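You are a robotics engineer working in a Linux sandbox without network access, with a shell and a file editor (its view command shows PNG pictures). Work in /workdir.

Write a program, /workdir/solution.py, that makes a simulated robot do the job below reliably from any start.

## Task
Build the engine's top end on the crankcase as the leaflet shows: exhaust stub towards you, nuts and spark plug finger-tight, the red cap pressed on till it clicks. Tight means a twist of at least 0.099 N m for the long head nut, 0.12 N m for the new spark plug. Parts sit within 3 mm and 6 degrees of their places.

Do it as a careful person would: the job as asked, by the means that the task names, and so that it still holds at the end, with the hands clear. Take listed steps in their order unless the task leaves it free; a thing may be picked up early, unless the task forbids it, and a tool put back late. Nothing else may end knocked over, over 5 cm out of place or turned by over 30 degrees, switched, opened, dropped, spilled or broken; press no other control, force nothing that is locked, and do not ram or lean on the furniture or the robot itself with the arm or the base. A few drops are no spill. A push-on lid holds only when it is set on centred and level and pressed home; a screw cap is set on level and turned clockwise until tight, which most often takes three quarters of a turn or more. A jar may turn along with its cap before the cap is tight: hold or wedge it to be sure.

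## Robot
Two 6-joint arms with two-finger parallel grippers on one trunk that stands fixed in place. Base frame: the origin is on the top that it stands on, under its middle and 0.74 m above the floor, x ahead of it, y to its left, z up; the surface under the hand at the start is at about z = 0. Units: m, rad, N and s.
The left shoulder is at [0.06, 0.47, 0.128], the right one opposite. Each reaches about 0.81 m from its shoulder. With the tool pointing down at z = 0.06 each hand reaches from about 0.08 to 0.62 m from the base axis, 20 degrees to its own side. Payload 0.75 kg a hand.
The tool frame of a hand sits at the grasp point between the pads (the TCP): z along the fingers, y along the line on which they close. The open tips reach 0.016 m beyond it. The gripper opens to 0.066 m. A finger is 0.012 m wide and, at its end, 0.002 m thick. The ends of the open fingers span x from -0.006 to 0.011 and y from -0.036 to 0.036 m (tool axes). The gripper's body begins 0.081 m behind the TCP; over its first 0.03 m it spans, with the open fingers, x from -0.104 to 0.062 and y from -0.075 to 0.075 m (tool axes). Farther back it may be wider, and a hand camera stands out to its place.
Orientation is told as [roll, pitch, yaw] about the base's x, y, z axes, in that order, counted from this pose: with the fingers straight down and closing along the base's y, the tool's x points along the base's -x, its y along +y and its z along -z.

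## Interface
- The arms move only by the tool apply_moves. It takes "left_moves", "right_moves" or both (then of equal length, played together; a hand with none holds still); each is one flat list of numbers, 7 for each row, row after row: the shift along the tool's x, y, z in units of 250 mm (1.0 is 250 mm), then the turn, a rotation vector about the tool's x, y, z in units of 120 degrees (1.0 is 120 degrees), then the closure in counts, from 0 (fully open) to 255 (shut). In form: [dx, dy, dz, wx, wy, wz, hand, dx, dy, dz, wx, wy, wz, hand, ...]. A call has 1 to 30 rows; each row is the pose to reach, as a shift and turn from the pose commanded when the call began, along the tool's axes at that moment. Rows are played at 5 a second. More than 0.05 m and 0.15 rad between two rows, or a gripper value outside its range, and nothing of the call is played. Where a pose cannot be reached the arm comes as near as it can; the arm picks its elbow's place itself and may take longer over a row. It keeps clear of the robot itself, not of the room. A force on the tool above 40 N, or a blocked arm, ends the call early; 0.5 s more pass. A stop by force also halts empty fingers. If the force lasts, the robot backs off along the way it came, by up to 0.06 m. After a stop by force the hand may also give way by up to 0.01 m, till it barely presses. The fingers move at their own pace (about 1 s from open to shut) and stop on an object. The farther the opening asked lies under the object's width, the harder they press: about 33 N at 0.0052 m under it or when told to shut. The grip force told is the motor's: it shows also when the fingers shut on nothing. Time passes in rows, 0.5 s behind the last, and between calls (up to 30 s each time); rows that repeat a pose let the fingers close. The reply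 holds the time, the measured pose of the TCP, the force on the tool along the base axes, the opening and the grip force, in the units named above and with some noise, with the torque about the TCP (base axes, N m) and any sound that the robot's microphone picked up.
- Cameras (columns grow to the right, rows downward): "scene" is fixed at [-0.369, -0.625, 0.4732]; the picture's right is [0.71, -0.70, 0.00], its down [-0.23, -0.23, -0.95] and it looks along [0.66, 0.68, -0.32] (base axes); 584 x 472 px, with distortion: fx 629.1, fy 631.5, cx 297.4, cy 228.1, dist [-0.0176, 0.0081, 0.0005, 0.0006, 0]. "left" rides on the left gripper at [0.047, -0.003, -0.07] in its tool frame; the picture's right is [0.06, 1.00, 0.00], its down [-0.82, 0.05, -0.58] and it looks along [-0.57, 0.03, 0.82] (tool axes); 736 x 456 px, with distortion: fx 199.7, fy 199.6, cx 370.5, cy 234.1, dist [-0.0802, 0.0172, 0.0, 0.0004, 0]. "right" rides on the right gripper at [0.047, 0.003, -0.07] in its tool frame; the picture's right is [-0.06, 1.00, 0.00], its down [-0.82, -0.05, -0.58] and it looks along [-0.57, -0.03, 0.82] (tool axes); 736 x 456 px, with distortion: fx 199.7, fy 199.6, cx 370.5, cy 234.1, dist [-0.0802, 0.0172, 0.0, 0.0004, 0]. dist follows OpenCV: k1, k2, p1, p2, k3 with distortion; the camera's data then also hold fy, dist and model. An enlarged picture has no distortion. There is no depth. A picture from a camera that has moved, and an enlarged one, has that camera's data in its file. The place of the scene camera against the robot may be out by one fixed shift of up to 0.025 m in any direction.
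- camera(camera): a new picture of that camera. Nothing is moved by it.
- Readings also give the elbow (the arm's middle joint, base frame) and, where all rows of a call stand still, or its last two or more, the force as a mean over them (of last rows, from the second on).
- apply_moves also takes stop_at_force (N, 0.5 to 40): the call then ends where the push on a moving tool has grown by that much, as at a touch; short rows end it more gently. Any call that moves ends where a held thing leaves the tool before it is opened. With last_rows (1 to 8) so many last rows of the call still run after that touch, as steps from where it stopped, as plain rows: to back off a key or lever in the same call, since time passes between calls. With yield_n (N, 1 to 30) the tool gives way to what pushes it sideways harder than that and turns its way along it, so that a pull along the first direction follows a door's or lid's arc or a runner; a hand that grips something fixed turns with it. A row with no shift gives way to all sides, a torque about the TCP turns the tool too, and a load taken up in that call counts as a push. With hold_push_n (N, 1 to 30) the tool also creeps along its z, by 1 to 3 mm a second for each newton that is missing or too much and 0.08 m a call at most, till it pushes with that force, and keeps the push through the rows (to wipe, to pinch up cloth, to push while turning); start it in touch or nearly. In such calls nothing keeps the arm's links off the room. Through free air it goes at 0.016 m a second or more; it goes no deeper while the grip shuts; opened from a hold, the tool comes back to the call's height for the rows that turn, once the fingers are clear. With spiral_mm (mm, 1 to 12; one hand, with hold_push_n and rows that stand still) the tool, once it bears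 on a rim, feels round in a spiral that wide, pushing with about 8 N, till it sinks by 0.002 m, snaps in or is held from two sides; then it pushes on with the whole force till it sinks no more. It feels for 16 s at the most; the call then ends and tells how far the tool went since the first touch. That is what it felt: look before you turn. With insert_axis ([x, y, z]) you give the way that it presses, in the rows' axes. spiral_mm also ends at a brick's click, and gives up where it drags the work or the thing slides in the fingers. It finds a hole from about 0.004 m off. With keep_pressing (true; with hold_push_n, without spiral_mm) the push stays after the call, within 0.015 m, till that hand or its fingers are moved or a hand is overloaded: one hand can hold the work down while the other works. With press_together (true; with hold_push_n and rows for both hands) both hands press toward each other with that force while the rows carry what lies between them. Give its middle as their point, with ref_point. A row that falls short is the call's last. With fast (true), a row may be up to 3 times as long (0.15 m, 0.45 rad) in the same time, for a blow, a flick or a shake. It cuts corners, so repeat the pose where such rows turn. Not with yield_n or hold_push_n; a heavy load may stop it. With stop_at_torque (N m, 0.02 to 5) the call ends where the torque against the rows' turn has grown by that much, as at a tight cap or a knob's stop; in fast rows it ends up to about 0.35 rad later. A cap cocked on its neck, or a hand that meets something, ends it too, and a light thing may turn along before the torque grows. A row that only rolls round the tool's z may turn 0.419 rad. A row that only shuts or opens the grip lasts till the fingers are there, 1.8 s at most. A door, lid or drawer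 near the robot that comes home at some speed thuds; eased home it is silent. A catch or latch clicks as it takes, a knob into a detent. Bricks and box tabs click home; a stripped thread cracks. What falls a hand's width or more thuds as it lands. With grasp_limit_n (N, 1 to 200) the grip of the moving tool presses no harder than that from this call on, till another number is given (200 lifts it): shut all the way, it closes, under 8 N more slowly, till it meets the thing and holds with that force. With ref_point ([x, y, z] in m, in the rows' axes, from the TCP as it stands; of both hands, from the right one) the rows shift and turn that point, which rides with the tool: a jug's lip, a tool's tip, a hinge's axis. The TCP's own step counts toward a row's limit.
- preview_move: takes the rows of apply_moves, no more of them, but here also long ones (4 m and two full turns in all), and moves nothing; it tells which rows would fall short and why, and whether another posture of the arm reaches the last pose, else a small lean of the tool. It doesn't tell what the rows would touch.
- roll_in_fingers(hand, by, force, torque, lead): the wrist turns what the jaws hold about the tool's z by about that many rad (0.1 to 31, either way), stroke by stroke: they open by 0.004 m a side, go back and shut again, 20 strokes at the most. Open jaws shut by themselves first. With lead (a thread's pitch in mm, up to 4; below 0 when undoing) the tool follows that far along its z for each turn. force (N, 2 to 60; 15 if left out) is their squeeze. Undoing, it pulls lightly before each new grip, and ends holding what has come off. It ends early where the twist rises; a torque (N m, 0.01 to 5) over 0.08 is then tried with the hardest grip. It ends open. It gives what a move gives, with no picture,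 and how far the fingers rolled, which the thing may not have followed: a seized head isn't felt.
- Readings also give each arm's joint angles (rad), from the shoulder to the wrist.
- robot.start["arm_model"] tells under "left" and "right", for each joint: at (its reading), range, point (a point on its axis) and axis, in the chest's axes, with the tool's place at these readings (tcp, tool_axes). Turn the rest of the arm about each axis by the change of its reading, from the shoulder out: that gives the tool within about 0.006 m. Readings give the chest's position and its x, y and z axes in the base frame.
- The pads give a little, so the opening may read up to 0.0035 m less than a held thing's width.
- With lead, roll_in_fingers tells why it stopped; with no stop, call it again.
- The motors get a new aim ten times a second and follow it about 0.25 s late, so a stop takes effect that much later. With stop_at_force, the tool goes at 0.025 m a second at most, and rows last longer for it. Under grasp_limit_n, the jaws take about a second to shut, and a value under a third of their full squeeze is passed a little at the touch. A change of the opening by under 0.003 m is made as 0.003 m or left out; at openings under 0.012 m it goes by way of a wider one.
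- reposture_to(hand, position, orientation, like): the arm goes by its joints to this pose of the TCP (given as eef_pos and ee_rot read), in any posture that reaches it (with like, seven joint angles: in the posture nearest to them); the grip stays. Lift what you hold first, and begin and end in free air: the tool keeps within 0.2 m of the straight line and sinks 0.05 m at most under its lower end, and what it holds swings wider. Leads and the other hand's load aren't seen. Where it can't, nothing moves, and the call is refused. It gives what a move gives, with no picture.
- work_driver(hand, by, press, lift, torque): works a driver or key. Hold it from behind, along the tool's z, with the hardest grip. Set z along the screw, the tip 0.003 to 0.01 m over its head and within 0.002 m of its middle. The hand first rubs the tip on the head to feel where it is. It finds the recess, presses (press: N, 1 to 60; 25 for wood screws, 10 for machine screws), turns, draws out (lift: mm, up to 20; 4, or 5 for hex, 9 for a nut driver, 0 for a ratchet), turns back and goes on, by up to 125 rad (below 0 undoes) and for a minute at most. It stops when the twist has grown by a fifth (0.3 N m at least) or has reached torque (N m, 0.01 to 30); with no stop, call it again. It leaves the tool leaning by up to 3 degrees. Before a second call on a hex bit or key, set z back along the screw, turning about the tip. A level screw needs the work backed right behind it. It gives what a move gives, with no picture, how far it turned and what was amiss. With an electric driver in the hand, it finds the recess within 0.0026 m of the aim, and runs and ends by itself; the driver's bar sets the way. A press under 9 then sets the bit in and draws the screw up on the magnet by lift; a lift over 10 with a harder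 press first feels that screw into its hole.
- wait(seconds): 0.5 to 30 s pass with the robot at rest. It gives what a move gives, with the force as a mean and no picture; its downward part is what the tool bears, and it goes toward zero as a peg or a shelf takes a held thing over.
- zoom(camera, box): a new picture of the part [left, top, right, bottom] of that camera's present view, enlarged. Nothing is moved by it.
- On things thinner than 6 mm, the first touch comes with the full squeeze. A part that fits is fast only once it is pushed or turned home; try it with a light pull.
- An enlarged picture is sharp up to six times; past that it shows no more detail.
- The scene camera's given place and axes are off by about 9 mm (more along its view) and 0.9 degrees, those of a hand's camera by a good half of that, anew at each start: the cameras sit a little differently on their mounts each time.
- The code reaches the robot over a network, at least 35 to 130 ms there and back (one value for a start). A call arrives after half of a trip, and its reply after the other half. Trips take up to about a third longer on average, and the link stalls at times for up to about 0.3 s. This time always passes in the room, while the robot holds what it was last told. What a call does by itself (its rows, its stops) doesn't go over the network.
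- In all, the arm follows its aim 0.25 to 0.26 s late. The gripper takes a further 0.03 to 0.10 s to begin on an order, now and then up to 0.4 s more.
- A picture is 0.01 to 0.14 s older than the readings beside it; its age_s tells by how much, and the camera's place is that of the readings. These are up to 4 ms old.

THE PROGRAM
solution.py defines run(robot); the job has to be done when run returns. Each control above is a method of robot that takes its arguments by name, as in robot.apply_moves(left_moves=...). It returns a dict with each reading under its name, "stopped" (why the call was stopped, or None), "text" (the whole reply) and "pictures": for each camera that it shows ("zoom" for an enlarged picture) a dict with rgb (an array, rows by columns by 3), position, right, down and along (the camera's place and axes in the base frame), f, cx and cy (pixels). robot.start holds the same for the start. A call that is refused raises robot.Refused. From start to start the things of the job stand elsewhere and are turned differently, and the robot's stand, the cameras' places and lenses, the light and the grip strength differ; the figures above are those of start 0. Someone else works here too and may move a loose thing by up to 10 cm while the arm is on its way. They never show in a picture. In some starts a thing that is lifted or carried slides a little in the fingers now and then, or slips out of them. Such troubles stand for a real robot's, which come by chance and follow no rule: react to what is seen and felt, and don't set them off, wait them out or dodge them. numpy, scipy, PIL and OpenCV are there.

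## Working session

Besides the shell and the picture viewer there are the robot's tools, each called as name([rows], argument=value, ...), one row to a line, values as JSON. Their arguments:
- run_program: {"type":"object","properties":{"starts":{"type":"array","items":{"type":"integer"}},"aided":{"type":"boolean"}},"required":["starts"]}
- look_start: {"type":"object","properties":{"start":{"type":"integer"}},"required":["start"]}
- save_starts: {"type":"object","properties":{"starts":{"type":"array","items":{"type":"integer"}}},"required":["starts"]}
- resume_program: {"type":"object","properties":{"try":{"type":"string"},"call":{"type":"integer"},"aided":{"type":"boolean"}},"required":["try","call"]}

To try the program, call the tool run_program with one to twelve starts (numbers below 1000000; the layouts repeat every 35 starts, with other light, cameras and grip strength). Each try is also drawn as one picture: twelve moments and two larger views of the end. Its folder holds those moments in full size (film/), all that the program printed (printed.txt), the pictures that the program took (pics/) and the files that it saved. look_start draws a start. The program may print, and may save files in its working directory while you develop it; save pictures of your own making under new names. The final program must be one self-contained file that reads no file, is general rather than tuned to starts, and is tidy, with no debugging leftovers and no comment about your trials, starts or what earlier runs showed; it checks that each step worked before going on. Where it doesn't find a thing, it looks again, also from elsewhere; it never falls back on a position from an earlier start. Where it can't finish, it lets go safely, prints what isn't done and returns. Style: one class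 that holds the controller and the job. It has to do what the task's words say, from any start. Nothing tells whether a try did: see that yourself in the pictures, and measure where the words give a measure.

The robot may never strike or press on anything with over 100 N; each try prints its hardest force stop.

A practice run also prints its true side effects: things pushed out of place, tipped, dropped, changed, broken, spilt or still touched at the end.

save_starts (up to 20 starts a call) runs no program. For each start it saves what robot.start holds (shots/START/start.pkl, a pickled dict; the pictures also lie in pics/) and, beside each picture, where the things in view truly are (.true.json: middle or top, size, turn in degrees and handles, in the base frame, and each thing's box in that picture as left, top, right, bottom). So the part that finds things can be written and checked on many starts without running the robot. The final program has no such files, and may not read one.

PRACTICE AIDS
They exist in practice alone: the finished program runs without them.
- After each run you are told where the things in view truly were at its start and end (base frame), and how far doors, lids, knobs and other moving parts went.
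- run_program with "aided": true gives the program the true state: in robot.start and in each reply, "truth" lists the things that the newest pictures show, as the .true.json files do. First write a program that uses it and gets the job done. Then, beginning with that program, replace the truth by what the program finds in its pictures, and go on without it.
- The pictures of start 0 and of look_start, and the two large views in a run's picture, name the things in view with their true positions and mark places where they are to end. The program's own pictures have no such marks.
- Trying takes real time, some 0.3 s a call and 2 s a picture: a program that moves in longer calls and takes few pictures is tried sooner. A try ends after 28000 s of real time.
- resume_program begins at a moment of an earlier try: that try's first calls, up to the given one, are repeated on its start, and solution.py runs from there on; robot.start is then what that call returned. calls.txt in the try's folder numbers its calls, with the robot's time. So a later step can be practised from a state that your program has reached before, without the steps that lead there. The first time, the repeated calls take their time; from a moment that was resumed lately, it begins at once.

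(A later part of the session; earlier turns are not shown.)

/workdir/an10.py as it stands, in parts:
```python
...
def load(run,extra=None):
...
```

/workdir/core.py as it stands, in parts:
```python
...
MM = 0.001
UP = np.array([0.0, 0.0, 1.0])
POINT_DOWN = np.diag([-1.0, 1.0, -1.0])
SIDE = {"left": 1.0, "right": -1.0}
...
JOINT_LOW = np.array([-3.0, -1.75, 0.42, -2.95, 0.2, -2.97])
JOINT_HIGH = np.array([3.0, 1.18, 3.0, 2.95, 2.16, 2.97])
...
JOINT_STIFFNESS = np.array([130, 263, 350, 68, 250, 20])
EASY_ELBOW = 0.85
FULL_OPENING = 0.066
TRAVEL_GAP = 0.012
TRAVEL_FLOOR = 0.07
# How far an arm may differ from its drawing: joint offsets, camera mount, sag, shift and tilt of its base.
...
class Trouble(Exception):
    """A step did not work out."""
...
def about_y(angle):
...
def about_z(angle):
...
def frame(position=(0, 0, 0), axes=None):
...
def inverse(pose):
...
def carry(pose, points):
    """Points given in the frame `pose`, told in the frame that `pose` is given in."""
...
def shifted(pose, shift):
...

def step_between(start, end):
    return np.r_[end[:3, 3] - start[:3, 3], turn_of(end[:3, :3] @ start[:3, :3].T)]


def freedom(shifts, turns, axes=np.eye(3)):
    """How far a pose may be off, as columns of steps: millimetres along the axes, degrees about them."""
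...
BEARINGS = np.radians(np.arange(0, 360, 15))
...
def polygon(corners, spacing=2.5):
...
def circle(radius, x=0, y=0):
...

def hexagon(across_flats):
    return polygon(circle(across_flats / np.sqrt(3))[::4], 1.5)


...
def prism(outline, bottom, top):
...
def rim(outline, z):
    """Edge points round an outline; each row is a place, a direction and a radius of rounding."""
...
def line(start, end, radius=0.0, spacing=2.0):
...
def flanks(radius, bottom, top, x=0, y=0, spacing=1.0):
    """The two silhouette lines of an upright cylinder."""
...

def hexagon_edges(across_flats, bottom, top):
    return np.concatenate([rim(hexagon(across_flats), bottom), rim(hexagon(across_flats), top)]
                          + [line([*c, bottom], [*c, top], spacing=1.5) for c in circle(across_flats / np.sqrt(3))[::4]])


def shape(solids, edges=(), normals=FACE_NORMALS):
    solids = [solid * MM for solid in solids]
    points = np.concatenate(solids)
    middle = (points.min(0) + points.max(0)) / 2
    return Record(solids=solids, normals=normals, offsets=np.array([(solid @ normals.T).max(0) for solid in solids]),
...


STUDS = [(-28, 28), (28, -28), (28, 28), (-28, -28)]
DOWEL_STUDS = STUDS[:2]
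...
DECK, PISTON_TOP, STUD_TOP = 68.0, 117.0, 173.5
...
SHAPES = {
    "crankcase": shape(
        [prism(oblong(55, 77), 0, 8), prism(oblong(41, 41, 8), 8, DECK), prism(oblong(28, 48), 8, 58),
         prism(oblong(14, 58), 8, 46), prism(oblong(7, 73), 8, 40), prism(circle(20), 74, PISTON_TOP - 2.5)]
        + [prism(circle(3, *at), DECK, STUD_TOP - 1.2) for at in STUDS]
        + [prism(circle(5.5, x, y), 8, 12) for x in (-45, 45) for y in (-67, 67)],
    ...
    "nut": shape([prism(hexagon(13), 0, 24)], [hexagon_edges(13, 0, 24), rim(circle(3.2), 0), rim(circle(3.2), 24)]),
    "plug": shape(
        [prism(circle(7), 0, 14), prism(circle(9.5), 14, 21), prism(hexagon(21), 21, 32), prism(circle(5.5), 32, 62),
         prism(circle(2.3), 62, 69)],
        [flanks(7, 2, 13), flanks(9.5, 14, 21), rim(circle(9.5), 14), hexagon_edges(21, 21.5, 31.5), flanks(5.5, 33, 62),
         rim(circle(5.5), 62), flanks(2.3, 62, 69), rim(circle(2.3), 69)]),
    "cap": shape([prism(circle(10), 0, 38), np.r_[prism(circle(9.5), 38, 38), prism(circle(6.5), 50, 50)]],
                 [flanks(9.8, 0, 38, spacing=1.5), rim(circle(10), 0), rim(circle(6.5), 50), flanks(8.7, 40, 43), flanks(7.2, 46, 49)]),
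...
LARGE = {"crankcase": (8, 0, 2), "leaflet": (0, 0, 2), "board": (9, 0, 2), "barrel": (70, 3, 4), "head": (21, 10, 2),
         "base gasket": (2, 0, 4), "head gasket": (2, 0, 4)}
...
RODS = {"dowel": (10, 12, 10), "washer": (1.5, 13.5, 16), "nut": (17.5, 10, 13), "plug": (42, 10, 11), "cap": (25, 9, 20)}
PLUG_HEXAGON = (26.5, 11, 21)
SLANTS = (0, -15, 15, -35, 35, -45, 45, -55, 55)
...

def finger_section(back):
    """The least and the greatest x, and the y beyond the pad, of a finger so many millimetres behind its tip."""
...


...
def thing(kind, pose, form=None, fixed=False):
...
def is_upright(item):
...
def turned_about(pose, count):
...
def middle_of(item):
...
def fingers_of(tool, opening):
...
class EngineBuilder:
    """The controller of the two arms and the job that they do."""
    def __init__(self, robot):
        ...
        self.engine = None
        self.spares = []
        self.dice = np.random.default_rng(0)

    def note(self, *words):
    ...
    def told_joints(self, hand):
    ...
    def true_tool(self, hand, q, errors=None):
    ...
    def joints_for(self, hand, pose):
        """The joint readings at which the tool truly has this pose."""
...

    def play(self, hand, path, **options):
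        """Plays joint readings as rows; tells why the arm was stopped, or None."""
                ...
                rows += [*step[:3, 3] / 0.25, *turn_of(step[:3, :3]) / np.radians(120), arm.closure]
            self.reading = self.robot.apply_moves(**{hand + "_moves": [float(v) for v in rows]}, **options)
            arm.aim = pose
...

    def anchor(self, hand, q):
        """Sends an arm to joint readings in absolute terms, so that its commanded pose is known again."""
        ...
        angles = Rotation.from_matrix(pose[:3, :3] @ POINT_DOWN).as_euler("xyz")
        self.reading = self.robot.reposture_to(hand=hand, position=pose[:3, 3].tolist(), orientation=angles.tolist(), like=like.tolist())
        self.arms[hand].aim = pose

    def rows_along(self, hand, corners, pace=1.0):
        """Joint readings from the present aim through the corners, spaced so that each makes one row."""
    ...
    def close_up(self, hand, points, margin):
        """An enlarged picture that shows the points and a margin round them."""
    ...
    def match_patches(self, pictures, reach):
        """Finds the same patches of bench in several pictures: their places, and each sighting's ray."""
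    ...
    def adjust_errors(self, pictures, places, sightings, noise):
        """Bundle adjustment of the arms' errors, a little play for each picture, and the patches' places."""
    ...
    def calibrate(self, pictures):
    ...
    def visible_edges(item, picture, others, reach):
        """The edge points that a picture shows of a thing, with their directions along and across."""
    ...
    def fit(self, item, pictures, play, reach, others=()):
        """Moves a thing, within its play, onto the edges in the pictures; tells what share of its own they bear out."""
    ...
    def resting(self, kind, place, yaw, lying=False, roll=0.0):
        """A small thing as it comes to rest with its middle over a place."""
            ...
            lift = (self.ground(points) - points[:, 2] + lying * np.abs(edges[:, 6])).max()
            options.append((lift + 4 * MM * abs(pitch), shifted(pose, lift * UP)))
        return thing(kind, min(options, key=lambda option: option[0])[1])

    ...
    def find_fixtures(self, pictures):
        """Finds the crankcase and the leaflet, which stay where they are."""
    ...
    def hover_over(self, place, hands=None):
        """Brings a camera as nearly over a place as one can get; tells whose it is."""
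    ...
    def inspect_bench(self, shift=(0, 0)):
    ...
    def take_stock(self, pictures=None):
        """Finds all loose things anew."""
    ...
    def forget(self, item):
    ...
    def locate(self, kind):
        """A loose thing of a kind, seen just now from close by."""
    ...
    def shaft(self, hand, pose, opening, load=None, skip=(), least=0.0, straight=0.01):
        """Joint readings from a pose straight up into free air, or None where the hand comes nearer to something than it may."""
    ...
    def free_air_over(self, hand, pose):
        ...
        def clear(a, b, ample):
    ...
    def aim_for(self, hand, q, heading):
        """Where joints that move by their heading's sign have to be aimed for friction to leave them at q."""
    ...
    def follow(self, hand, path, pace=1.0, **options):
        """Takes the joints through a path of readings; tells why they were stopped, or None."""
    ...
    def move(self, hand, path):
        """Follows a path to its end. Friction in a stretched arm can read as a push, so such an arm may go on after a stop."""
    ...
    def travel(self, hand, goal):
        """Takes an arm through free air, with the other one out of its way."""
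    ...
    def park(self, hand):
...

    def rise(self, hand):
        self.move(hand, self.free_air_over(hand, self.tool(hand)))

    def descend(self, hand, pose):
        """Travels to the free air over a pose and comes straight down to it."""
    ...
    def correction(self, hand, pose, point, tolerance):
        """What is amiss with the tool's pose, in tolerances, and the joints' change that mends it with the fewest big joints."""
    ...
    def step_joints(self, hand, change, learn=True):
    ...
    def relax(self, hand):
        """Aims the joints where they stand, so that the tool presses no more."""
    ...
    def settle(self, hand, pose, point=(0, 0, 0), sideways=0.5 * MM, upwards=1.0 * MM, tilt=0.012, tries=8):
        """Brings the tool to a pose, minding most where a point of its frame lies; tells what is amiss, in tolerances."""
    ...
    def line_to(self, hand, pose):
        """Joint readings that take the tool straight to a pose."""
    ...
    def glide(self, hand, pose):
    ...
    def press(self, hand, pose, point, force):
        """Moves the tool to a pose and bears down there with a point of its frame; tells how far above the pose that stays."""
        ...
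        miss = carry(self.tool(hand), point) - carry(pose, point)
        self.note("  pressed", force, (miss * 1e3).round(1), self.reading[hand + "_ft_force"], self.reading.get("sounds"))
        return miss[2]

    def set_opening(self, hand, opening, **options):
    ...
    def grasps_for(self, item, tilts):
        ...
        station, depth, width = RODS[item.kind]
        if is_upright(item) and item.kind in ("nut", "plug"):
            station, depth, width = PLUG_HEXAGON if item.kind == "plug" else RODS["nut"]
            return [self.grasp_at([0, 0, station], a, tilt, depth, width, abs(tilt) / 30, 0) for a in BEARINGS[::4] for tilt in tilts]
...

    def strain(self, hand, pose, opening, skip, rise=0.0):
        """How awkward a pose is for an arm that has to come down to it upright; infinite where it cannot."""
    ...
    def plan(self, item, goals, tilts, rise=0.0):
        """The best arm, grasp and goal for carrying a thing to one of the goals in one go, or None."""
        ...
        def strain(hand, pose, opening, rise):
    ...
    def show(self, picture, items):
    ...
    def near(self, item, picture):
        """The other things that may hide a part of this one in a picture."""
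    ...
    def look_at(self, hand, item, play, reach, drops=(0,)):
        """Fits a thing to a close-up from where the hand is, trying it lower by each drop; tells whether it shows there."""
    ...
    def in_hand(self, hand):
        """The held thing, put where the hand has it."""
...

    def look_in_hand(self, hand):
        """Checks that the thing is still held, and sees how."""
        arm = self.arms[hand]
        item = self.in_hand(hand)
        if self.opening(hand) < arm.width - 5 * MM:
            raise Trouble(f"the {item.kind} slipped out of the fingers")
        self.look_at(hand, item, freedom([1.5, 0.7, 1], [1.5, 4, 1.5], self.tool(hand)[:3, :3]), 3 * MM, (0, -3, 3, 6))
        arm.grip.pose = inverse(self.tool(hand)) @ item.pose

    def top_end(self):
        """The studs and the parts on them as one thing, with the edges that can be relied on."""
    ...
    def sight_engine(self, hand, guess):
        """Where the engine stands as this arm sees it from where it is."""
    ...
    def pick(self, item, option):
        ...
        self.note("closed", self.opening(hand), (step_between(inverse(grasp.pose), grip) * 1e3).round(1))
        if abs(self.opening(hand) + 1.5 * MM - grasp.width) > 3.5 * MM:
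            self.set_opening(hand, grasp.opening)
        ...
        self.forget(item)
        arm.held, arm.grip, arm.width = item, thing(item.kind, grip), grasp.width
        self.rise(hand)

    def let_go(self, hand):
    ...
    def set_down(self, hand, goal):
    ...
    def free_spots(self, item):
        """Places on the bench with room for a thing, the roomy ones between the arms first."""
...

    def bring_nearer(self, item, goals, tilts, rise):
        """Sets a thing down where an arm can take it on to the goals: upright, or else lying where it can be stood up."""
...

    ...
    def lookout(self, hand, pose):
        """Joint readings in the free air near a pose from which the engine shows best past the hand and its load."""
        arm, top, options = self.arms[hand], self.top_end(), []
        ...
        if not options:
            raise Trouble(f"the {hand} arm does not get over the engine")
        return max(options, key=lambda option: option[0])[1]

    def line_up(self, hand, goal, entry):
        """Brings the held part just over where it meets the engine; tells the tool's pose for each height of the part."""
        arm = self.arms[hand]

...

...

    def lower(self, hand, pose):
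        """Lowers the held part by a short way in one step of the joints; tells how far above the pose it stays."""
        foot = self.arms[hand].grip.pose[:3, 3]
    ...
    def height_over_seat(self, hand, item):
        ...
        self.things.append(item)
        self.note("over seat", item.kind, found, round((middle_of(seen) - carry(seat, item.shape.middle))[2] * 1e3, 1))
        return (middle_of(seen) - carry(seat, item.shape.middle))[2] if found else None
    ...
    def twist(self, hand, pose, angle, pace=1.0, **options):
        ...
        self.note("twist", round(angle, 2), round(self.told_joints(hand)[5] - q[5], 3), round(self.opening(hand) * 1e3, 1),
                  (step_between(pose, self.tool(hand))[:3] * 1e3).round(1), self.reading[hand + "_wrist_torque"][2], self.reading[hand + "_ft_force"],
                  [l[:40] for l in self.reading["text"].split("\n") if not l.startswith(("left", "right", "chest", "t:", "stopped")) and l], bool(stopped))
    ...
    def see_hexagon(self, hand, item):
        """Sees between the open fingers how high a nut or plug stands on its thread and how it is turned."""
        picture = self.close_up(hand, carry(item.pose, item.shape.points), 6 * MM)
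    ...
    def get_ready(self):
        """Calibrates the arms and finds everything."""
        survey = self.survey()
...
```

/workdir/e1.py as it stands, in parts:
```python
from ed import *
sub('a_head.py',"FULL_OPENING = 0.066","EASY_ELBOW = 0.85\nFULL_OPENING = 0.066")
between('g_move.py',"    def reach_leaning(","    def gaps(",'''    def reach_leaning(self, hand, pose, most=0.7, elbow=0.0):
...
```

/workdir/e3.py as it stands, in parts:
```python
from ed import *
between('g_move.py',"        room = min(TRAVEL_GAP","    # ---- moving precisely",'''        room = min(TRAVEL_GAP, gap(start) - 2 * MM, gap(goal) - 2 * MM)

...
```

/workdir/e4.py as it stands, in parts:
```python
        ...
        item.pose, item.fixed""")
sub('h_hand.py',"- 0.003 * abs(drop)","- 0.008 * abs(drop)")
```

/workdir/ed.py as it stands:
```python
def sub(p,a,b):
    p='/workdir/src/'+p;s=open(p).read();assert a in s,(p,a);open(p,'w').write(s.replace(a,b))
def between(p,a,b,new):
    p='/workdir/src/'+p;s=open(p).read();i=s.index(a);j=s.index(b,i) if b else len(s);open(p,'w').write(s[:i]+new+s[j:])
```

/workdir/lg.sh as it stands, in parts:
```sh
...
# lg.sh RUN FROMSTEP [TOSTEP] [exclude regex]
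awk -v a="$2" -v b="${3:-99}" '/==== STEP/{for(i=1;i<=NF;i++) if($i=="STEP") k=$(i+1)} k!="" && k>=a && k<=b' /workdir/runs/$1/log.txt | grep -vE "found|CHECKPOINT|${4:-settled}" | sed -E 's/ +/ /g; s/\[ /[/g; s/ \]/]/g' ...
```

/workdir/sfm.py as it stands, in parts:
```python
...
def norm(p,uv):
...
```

View /workdir/v/a.png

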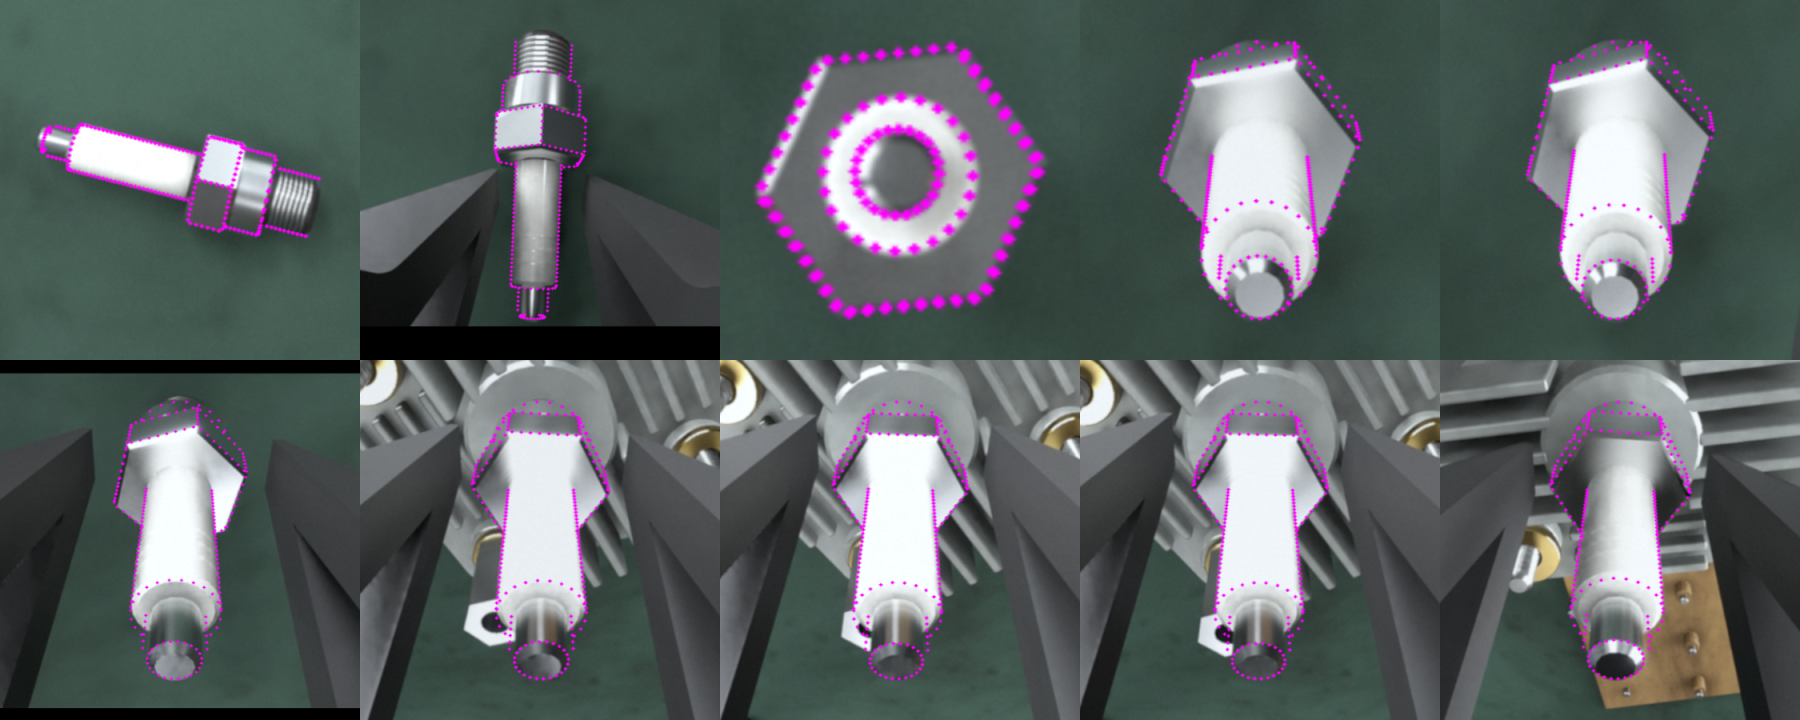

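```bash
cd /workdir
python - <<'E'
import pickle
C=pickle.load(open('/workdir/runs/026_start1/calls.pkl','rb'))
c=[c for c in C if 'heard' in c['reply']['text']]
print([(x['n'],[l for l in x['reply']['text'].split('\n') if 'heard' in l]) for x in c]); print(c[0]['reply'].keys(), c[0]['reply'].get('heard'))
for r in ('024_start0','024_start1','024_start14'):
    C=pickle.load(open(f'/workdir/runs/{r}/calls.pkl','rb'));print(r,[(x['n'],x['reply'].get('heard')) for x in C if 'heard' in x['reply']['text']])
E
cat > src/i_job.py <<'E'

    # ---- getting the parts onto the engine ----

    def lookout(self, hand, pose):
        """Joint readings in the free air near a pose from which the engine shows best past the hand and its load."""
        arm, top, options = self.arms[hand], self.top_end(), []
        for aside in [np.zeros(2), *circle(0.04)[::3], *circle(0.07)[::3]]:
            path = self.shaft(hand, shifted(pose, [*aside, 0]), self.opening(hand), arm.grip, least=-np.inf)
            if path:
                view = self.view(hand, path[-1])
                tool = self.true_tool(hand, path[-1])
                view.fingers = fingers_of(tool, arm.width)
                shown = len(self.visible_edges(top, view, [thing(arm.held.kind, tool @ arm.grip.pose)], 4 * MM)[0])
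                options.append((min(shown / 200, 1) - 4 * np.linalg.norm(aside) + 2 * min(path[-1][2] - EASY_ELBOW, 0), path[-1]))
        if not options:
            raise Trouble(f"the {hand} arm does not get over the engine")
        return max(options, key=lambda option: option[0])[1]

    def line_up(self, hand, goal, entry):
        """Brings the held part just over where it meets the engine; tells the tool's pose for each height of the part."""
        arm = self.arms[hand]

        def tool_for(height):
            return engine @ frame([*goal[:2, 3], height], goal[:3, :3]) @ inverse(arm.grip.pose)

        engine = self.engine.pose
        self.travel(hand, self.lookout(hand, tool_for(entry + 3 * MM)))
        self.look_in_hand(hand)
        engine = self.sight_engine(hand, engine)
        self.descend(hand, tool_for(entry + 5 * MM))
        self.settle(hand, tool_for(entry + 3.5 * MM), arm.grip.pose[:3, 3], sideways=1 * MM, upwards=1.5 * MM, tries=3)
        self.look_in_hand(hand)
        if arm.held.kind not in LARGE:
            engine = self.sight_engine(hand, engine)
        self.settle(hand, tool_for(entry + 2.5 * MM), arm.grip.pose[:3, 3])
        return tool_for

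    def lower(self, hand, pose):
        """Lowers the held part by a short way in one step of the joints; tells how far above the pose it stays."""
        foot = self.arms[hand].grip.pose[:3, 3]
        self.step_joints(hand, self.correction(hand, pose, foot, np.array([0.5, 0.5, 1, 12, 12, 12]) * MM)[1], False)
        self.check_hold(hand)
        miss = carry(self.tool(hand), foot) - carry(pose, foot)
        self.note("lowered", (miss * 1e3).round(1), self.reading[hand + "_ft_force"])
        return miss[2]

    def thread_on(self, hand, tool_for, entry):
        """Gets the held part past the height at which it meets the engine, trying round about where it bears on something."""
        arm = self.arms[hand]
        enough = FITTINGS[arm.held.kind].enough * MM
        for k in range(9):
            aside = np.array([np.cos(2.4 * k), np.sin(2.4 * k), 0]) * 0.9 * MM * np.sqrt(k)
            if k:
                self.glide(hand, shifted(tool_for(entry + 7 * MM), aside))
                if k % 3 == 0:
                    self.look_in_hand(hand)
                self.settle(hand, shifted(tool_for(entry + 3 * MM), aside), arm.grip.pose[:3, 3])
            for depth in enough + np.array([3, 7]) * MM:
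                if depth - self.lower(hand, shifted(tool_for(entry - depth), aside)) > enough:
                    return
        raise Trouble(f"the {arm.held.kind} does not go on")

    def put_on(self, step):
        """Fetches a step's part and leaves it on the engine; tells the hand, which is still round it."""
        fitting = FITTINGS[step.kind]
        entry, height = fitting.entry * MM, step.seat[2] + step.clear
        goals = turned_about(self.engine.pose @ frame([*step.seat[:2], height]), fitting.alike)
        hand, goal = self.fetch(step.kind, goals, fitting.tilts, entry + 3 * MM - height)
        arm = self.arms[hand]
        if step.kind in TORQUES:
            goal = goal @ frame(axes=about_z(self.joints_for(hand, goal @ inverse(arm.grip.pose))[5] + STROKE - 0.2))
        goal = inverse(self.engine.pose) @ goal
        tool_for = self.line_up(hand, goal, entry)
        self.thread_on(hand, tool_for, entry)
        self.heard = ""
        if step.kind in TORQUES:
            self.twist(hand, self.tool(hand), STROKE)
        elif step.clear:
            self.follow(hand, self.line_to(hand, tool_for(height)))
        else:
            for force in (6, 14, 20, 26, 32) if step.kind == "cap" else (4,):
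                if not self.has_clicked():
                    self.press(hand, tool_for(height), arm.grip.pose[:3, 3], force)
        self.check_hold(hand)
        step.part = self.let_go(hand)
        step.part.fixed = True
        if step.kind in TORQUES:
            step.part.pose = levelled(step.part.pose)
        else:
            step.part.pose = self.engine.pose @ frame(step.seat, goal[:3, :3])
        return hand

    # ---- pressing parts home ----

    def has_clicked(self):
        return "snap" in self.heard or "click" in self.heard

    def height_over_seat(self, hand, part, engine):
        """How far a part is seen above its seat, given where this arm sees the engine; None where it does not show."""
        seat = engine @ inverse(self.engine.pose) @ part.pose
        seen = thing(part.kind, shifted(seat, 1 * MM * UP))
        self.forget(part)
        found = self.look_at(hand, seen, freedom([0.7, 0.7, 3], [1, 1, 0.3]), 4 * MM, (0, -5))
        self.things.append(part)
        self.note("over seat", part.kind, found, round((middle_of(seen) - carry(seat, part.shape.middle))[2] * 1e3, 1))
        return (middle_of(seen) - carry(seat, part.shape.middle))[2] if found else None

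    def check_seat(self, hand, step):
        """How far a step's part stands above its seat; the step is undone where two looks do not show it there."""
        for look in range(2):
            if look or hand is None:
                hand = self.hover_over(middle_of(step.part)[:2] - [0.05, 0])
            height = self.height_over_seat(hand, step.part, self.sight_engine(hand, self.engine.pose))
            if height is not None:
                return height
        self.forget(step.part)
        step.part = None
        raise Trouble(f"the {step.kind} is not on the engine")

    def pressing_pose(self, part):
        """The arm and the pose with which the fingertips best bear on a part, the point that bears, and the way down to it."""
        opening, top = PRESSINGS[part.kind][0] * MM, part.shape.edges[:, 2].max()
        options = []
        for tilt in (-38,) if part.pose[2, 3] < PISTON_TOP * MM and part.kind == "dowel" else (0, -15, 15, -28, -38, -50):
            tip = np.array([3.5 - 4 * np.sign(tilt), 0, 16]) * MM
            for azimuth in BEARINGS[::6 if part.kind == "barrel" else 1]:
                pose = part.pose @ frame(top * UP, about_z(azimuth) @ about_y(np.radians(tilt)) @ POINT_DOWN) @ frame(-tip)
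                options += [(self.strain(hand, shifted(pose, -MM * UP), opening + 5 * MM, [part], 0.012) + abs(tilt) / 30, hand, pose, tip)
                            for hand in SIDE]
        for cost, hand, pose, tip in sorted(options, key=lambda option: option[0]):
            path = cost < np.inf and self.shaft(hand, shifted(pose, 10 * MM * UP), opening + 10 * MM, skip=[part])
            if path:
                self.note("press home", part.kind, hand, round(cost, 1), round(pose[2, 2], 2))
                return hand, pose, tip, path[::-1]
        raise Trouble(f"no arm gets at the {part.kind} to press it home")

    def press_home(self, part):
        """Presses a part home with the fingertips, harder each time, till it is felt and seen or heard to be there."""
        opening, forces = PRESSINGS[part.kind][0] * MM, PRESSINGS[part.kind][1]
        hand, pose, tip, path = self.pressing_pose(part)
        self.set_opening(hand, opening + 10 * MM)
        self.travel(hand, path[0])
        engine = self.sight_engine(hand, self.engine.pose)
        pose = engine @ inverse(self.engine.pose) @ pose
        self.glide(hand, shifted(pose, 12 * MM * UP))
        for force in forces:
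            self.settle(hand, shifted(pose, 10 * MM * UP), tip)
            self.set_opening(hand, opening)
            short = self.press(hand, pose, tip, force)
            self.relax(hand)
            self.set_opening(hand, opening + 10 * MM)
            self.glide(hand, shifted(pose, 12 * MM * UP))
            height = self.height_over_seat(hand, part, engine)
            felt, seen = abs(short) < 2.2 * MM, height is not None and height < 1.8 * MM
            if self.has_clicked() if part.kind == "cap" else (felt and seen or force == forces[-1] and (felt or seen)):
                return self.rise(hand)
        raise Trouble(f"the {part.kind} does not go home")

    # ---- screwing ----

    def twist(self, hand, pose, roll):
        """Turns the wrist to a roll while bearing down lightly at a pose; tells whether a rising torque stopped it."""
        aim = self.aim_for(hand, self.joints_for(hand, shifted(pose, -1.5 * MM * UP)), 0)
        aim[5] = roll
        stopped = self.play(hand, self.rows_along(hand, [aim]), stop_at_torque=0.1)
        self.note("twist", round(roll - self.told_joints(hand)[5], 2), round(self.opening(hand) * 1e3, 1),
                  (step_between(pose, self.tool(hand))[:3] * 1e3).round(1), self.reading[hand + "_wrist_torque"][2], self.told_joints(hand)[[2, 4]].round(2))
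        return bool(stopped) or abs(self.reading[hand + "_wrist_torque"][2]) > 0.15

    def see_hexagon(self, hand, part):
        """Sees between the open fingers how high a nut or plug stands on its thread and how it is turned."""
        picture = self.close_up(hand, carry(part.pose, part.shape.points), 6 * MM)
        rivals = [thing(part.kind, shifted(pose, rise * MM * UP)) for rise in (0, -2.5, 2.5) for pose in turned_about(part.pose, 24)[:4]]
        for k, rival in enumerate(rivals):
            rival.support = self.fit(rival, [picture], freedom([1, 1, 1.5], [0, 0, 6]), 3 * MM, self.near(part, picture)) - 0.02 * (k > 0)
        best = max(rivals, key=lambda rival: rival.support)
        self.note("hexagon", round(best.support, 2), rivals.index(best) if best is rivals[0] else "*", (carry(inverse(self.engine.pose), best.pose[:3, 3]) * 1e3).round(1),
                  round(step_between(part.pose, best.pose)[5], 2))
        self.show(picture, [best])
        if best.support > 0.3:
            part.pose = best.pose
        return best.support > 0.3

    def take_hold(self, hand, step, ahead, roll):
        """Closes the fingers on two flats of a part on its thread, with the wrist at a roll or just past it; tells the pose."""
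        part = step.part
        station, depth, _ = HEXAGONS[part.kind]
        height = max(part.pose[2, 3] - 1 * MM * (1 + 2 * (part.kind == "nut")), self.engine.pose[2, 3] + step.seat[2] + 2 * MM * (part.kind == "nut"))
        level = frame([*part.pose[:2, 3], height + (station + depth) * MM], part.pose[:3, :3])
        poses = [pose @ frame(axes=POINT_DOWN) @ frame([-ahead, 0, 0]) for pose in turned_about(level, 6)]
        pose = min(poses, key=lambda pose: (self.joints_for(hand, pose)[5] - roll) % (2 * np.pi))
        self.anchor(hand, self.aim_for(hand, self.joints_for(hand, pose), 0))
        self.settle(hand, pose, [0, 0, depth * MM], sideways=0.6 * MM, tries=5)
        self.set_opening(hand, 0)
        return pose

    def open_round(self, hand, part):
        self.relax(hand)
        self.set_opening(hand, (HEXAGONS[part.kind][2] + 10) * MM)

    def stroke(self, hand, step, way=1):
        """Turns a part on its thread as far as the wrist goes; tells whether it came up against something."""
        pose = self.take_hold(hand, step, 0.0, -STROKE - 0.1 if way > 0 else STROKE - 1)
        grip = inverse(self.tool(hand)) @ step.part.pose
        stopped = self.twist(hand, pose, way * STROKE)
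        step.part.pose = frame(step.part.pose[:3, 3] - way * 0.8 * MM * UP * (not stopped), levelled(self.tool(hand) @ grip)[:3, :3])
        self.open_round(hand, step.part)
        return stopped

    def tighten(self, hand, step):
        """Turns a part on in small steps till the wrist feels its torque beyond the joint's own friction; tells whether it did."""
        middle = frame([3 * MM, 0, 0])
        pose = self.take_hold(hand, step, middle[0, 3], min(self.told_joints(hand)[5], 1.2) - 0.5)
        torques, tight = [], False
        for angle in np.arange(0.04, 0.8, 0.04):
            goal = pose @ middle @ frame(axes=about_z(angle)) @ inverse(middle)
            self.play(hand, [self.aim_for(hand, self.joints_for(hand, goal), 0)] * 3)
            torques.append(self.reading[hand + "_wrist_torque"][2])
            tight = len(torques) > 2 and np.mean(torques[-3:]) > TORQUES[step.kind] + WRIST_FRICTION + 0.04 - 0.08 * angle
            if tight:
                break
        self.note("tighten", tight, torques, round(self.opening(hand) * 1e3, 1), self.heard)
        self.open_round(hand, step.part)
        return tight

    def screw_down(self, hand, step):
        """Turns a nut or plug that sits on its thread down to its seat and tight."""
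        part = step.part
        if hand is None:
            option = self.plan(part, [part.pose], (0,))
            if option is None:
                raise Trouble(f"no arm gets at the {part.kind} to turn it")
            hand = option.hand
            self.set_opening(hand, option.grasp.opening)
            self.descend(hand, shifted(part.pose @ option.grasp.pose, 2 * MM * UP))
        resisting, unseen = False, 0
        for count in range(18):
            unseen = 0 if self.see_hexagon(hand, part) else unseen + 1
            if unseen == 2:
                self.rise(hand)
                self.check_seat(hand, step)
                raise Trouble(f"the {part.kind} does not show between the fingers")
            if resisting or count > 10:
                if self.tighten(hand, step):
                    self.see_hexagon(hand, part)
                    if part.pose[2, 3] - self.engine.pose[2, 3] - step.seat[2] < 3.2 * MM:
                        return self.rise(hand)
                    self.stroke(hand, step, -1)
                self.see_hexagon(hand, part)
            resisting = self.stroke(hand, step)
        raise Trouble(f"the {part.kind} does not get tight")

    # ---- the job ----

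    def make_fast(self, hand, step):
        """Sees to it that a part on the engine is home; the hand is the one still round it, or None."""
        if step.kind in TORQUES:
            return self.screw_down(hand, step)
        if hand is not None:
            self.rise(hand)
        if step.kind == "dowel" and hand is not None:
            return self.press_home(step.part)
        height = self.check_seat(hand, step)
        if not self.has_clicked() if step.kind == "cap" else step.kind in PRESSINGS and height > 1.8 * MM:
            self.press_home(step.part)

    def recover(self):
        """Gets both hands empty and into free air; a held thing goes back to where it was taken from."""
        for hand, arm in self.arms.items():
            self.relax(hand)
            if not self.holds(hand):
                arm.held = arm.grip = None
                if arm.closure == 255:
                    self.set_opening(hand, self.opening(hand) + 10 * MM)
            self.rise(hand)
        for hand, arm in self.arms.items():
            if arm.held is not None:
                self.set_down(hand, arm.origin)

    def persist(self, action, *arguments):
        """Tries an action up to six times, clearing the hands between tries."""
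        for attempt in range(6):
            try:
                if attempt:
                    self.recover()
                return action(*arguments)
            except (Trouble, self.robot.Refused) as trouble:
                self.note("TROUBLE", trouble)
                if attempt == 5:
                    raise

    def get_ready(self):
        """Calibrates the arms and finds everything."""
        survey = self.survey()
        self.calibrate(survey)
        self.find_fixtures(survey)
        for hand in SIDE:
            self.relax(hand)
        close = self.inspect_bench()
        self.adjust_errors(survey + close, *self.match_patches(survey + close, 5), 0.0016)
        self.find_fixtures(survey + close)
        self.take_stock(close)

    def do_step(self, step):
        self.make_fast(self.put_on(step) if step.part is None else None, step)

    def withdraw(self):
        self.recover()
        for hand in SIDE:
            self.park(hand)

    def build(self):
        """Does the leaflet's steps in their order, and ends with the hands clear."""
        steps = [Record(kind=kind, seat=np.array(seat) * MM, clear=clear * MM, part=None) for kind, seat, clear in STEPS]
        try:
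            self.persist(self.get_ready)
            while steps:
                self.note("==== STEP", len(STEPS) - len(steps), steps[0].kind)
                self.persist(self.do_step, steps[0])
                steps.pop(0)
        except (Trouble, self.robot.Refused) as trouble:
            print(f"Stopped: {trouble}. Not done: {', '.join(step.kind for step in steps)}.")
        try:
            self.persist(self.withdraw)
        except (Trouble, self.robot.Refused) as trouble:
            print(f"The hands could not be drawn back: {trouble}.")


def run(robot):
    EngineBuilder(robot).build()
E
cat > e5.py <<'E'
from ed import *
between('b_shapes.py','    "plug": shape(','    "cap": shape(','''    "plug": shape(
        [prism(circle(6.8), 0, 13.5), prism(circle(9.3), 13.5, 22), prism(hexagon(20.4, 30), 22, 30), prism(circle(5.5), 30, 61),
         prism(circle(3), 61, 68.2)],
        [flanks(6.8, 2, 13), flanks(9.3, 14, 21), rim(circle(9.3), 13.5), hexagon_edges(20.4, 22, 30, 30), flanks(5.5, 31, 61),
         rim(circle(5.5), 61), flanks(3, 61, 68), rim(circle(3), 68.2), rim(circle(2.2), 69)]),
''')
sub('b_shapes.py','''def hexagon(across_flats):
    return polygon(circle(across_flats / np.sqrt(3))[::4], 1.5)''','''def hexagon(across_flats, turned=0, spacing=1.5):
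    return polygon(circle(across_flats / np.sqrt(3))[turned // 15::4], spacing)''')
between('b_shapes.py','def hexagon_edges(','def shape(','''def hexagon_edges(across_flats, bottom, top, turned=0):
    return np.concatenate([rim(hexagon(across_flats, turned), z) for z in (bottom, top)]
                          + [line([*corner, bottom], [*corner, top], spacing=1.5) for corner in hexagon(across_flats, turned, 100)])


''')
between('b_shapes.py','PLUG_HEXAGON =','def finger_section(','''HEXAGONS = {"nut": RODS["nut"], "plug": (26.5, 11, 21)}
SLANTS = (0, -15, 15, -35, 35, -45, 45, -55, 55)
# How each part goes on: its turns that are alike, the fingers' slants on it, the height at which it meets the engine,
# and how far below that it surely is on.
FITTINGS = {kind: Record(alike=alike, tilts=tilts, entry=entry, enough=enough) for kind, alike, tilts, entry, enough in [
    ("dowel", 24, SLANTS[:3], STUD_TOP, 4.5), ("base gasket", 4, SLANTS[:3], STUD_TOP, 4.5),
    ("barrel", 1, (0, -10, 10, -18, 18), STUD_TOP, 4.5), ("head gasket", 4, SLANTS[:3], STUD_TOP, 4.5),
    ("head", 2, SLANTS[:3], STUD_TOP, 4.5), ("washer", 24, SLANTS[:5], STUD_TOP, 4.5), ("nut", 12, SLANTS[:1], STUD_TOP, 3),
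    ("plug", 12, SLANTS[:1], 171, 3), ("cap", 24, SLANTS, 227.5, 12)]}
# The opening and the forces with which the fingertips press a part home.
PRESSINGS = {"dowel": (6, (18, 25, 32)), "barrel": (56, (15, 28)), "head": (21, (15, 28)), "cap": (0, (22, 30, 38))}
TORQUES = {"nut": 0.099, "plug": 0.12}
# The leaflet's steps: the part, its seat in the crankcase's frame, and how far above that the fingers leave it.
STEPS = ([("dowel", (*at, DECK - 7), 39) for at in DOWEL_STUDS] + [("base gasket", (0, 0, DECK), 55), ("barrel", (0, 0, 69.5), 0)]
         + [("dowel", (*at, 132.5), 14) for at in DOWEL_STUDS] + [("head gasket", (0, 0, 139.3), 5), ("head", (0, 0, 141.3), 0)]
         + [("washer", (*at, 159.3), 5) for at in STUDS] + [("nut", (*at, 162.3), 0) for at in STUDS]
         + [("plug", (0, 0, 158.7), 0), ("cap", (0, 0, 197.7), 0)])


''')
sub('a_head.py',"EASY_ELBOW = 0.85\n","EASY_ELBOW = 0.85\nSTROKE = 2.8\nWRIST_FRICTION = 0.08\n")
sub('a_head.py','''def step_between(''','''def levelled(pose):
    return frame(pose[:3, 3], about_z(np.arctan2(pose[1, 0], pose[0, 0])))


def step_between(''')
sub('h_hand.py','''        if is_upright(item) and item.kind in ("nut", "plug"):
            station, depth, width = PLUG_HEXAGON if item.kind == "plug" else RODS["nut"]''','''        if is_upright(item) and item.kind in HEXAGONS:
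            station, depth, width = HEXAGONS[item.kind]''')
sub('h_hand.py','''        item = self.in_hand(hand)
        if self.opening(hand) < arm.width - 5 * MM:
            raise Trouble(f"the {item.kind} slipped out of the fingers")
''','''        self.check_hold(hand)
        item = self.in_hand(hand)
''')
sub('h_hand.py','''    def look_in_hand(''','''    def holds(self, hand):
        return self.arms[hand].held is not None and self.opening(hand) > 0.55 * self.arms[hand].width

    def check_hold(self, hand):
        if not self.holds(hand):
            raise Trouble(f"the {self.arms[hand].held.kind} slipped out of the fingers")

    def look_in_hand(''')
sub('h_hand.py','''        if abs(self.opening(hand) + 1.5 * MM - grasp.width) > 3.5 * MM:''','''        if not 0.68 * grasp.width < self.opening(hand) < grasp.width + 3 * MM:''')
sub('h_hand.py','''arm.held, arm.grip, arm.width = item, thing(item.kind, grip), grasp.width''','''arm.held, arm.grip, arm.width, arm.origin = item, thing(item.kind, grip), grasp.width, item.pose''')
between('h_hand.py',"    def bring_nearer(",None,'''    def relay(self, item, goals, tilts, rise):
        """The best way to set a thing down where an arm can take it on to the goals: upright, or else lying where it can be stood up."""
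        spots, options = self.free_spots(item), []
        for spot in spots:
            first = self.plan(item, turned_about(frame([*spot, 0], goals[0][:3, :3]), 24 if item.kind in RODS else len(goals)), SLANTS)
            self.forget(item)
            second = first and self.plan(thing(item.kind, first.goal), goals, tilts, rise)
            self.things.append(item)
            if second:
                first.cost += second.cost
                options.append(first)
            if len(options) >= 3 and min(option.cost for option in options) < 3 + len(options):
                break
        if not options and not is_upright(item):
            roll = np.arctan2(item.pose[2, 1], -item.pose[2, 0])
            options = [self.plan(item, [self.resting(item.kind, spot, yaw, True, roll).pose for yaw in BEARINGS], (-105, -90, -75, 75, 90, 105))
                       for spot in spots[:4]]
        return min(filter(None, options), key=lambda option: option.cost, default=None)

    def fetch(self, kind, goals, tilts, rise):
        """Takes up a thing of a kind so that it can be brought to one of the goals; tells the hand and the goal."""
        for attempt in range(4):
            item = self.locate(kind)
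            direct = self.plan(item, goals, tilts, rise)
            relay = None if direct and (direct.cost < 7 or attempt) else self.relay(item, goals, tilts, rise)
            if direct and (relay is None or direct.cost < relay.cost + 2):
                self.pick(item, direct)
                return direct.hand, direct.goal
            if relay is None:
                item.merit = -1.0
                raise Trouble(f"no arm gets at the {kind}")
            self.pick(item, relay)
            self.set_down(relay.hand, relay.goal)
        raise Trouble(f"the {kind} could not be brought within reach")
''')
sub('f_chart.py','''            options.append((lift + 4 * MM * abs(pitch), shifted(pose, lift * UP)))''','''            weight = carry(pose, SHAPES[kind].middle * (0.75 if kind == "plug" else 1))[2]
            options.append((lift + weight + 4 * MM * abs(pitch), shifted(pose, lift * UP)))''')
sub('c_arm.py','''        self.spares = []
''','''        self.spares = []
        self.heard = ""
''')
sub('c_arm.py','''    def play(self''','''    def order(self, control, **arguments):
        self.reading = control(**arguments)
        self.heard += str(self.reading.get("heard") or "")

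    def play(self''')
sub('c_arm.py','self.reading = self.robot.apply_moves(**{','self.order(self.robot.apply_moves, **{')
sub('c_arm.py','self.reading = self.robot.reposture_to(hand','self.order(self.robot.reposture_to, hand')
sub('g_move.py','self.reading = self.robot.apply_moves(**{','self.order(self.robot.apply_moves, **{')
sub('g_move.py',', self.reading.get("sounds"))',', self.heard)')
sub('g_move.py','''    def rise(self, hand):
        self.move(hand, self.free_air_over(hand, self.tool(hand)))''','''    def rise(self, hand):
        within = np.clip(self.told_joints(hand), JOINT_LOW + 0.02, JOINT_HIGH - 0.02)
        self.move(hand, self.free_air_over(hand, self.true_tool(hand, within)))''')
E
python e5.py; ./build.sh; python -c "import core"; grep -n "PLUG_HEX\|bring_nearer\|put_aside" core.py
```

```text
[(1009, ['heard: snap'])]
dict_keys(['stopped', 'text', 't', 'left_eef_pos', 'left_ee_rot', 'left_ft_force', 'left_wrist_torque', 'left_opening', 'left_finger_force', 'left_joint angles', 'left_elbow', 'right_eef_pos', 'right_ee_rot', 'right_ft_force', 'right_wrist_torque', 'right_opening', 'right_finger_force', 'right_joint angles', 'right_elbow', "right joints allow a turn about the tool's z of", 'chest position', 'chest axes', 'heard']) snap
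024_start0 []
024_start1 []
024_start14 []
```

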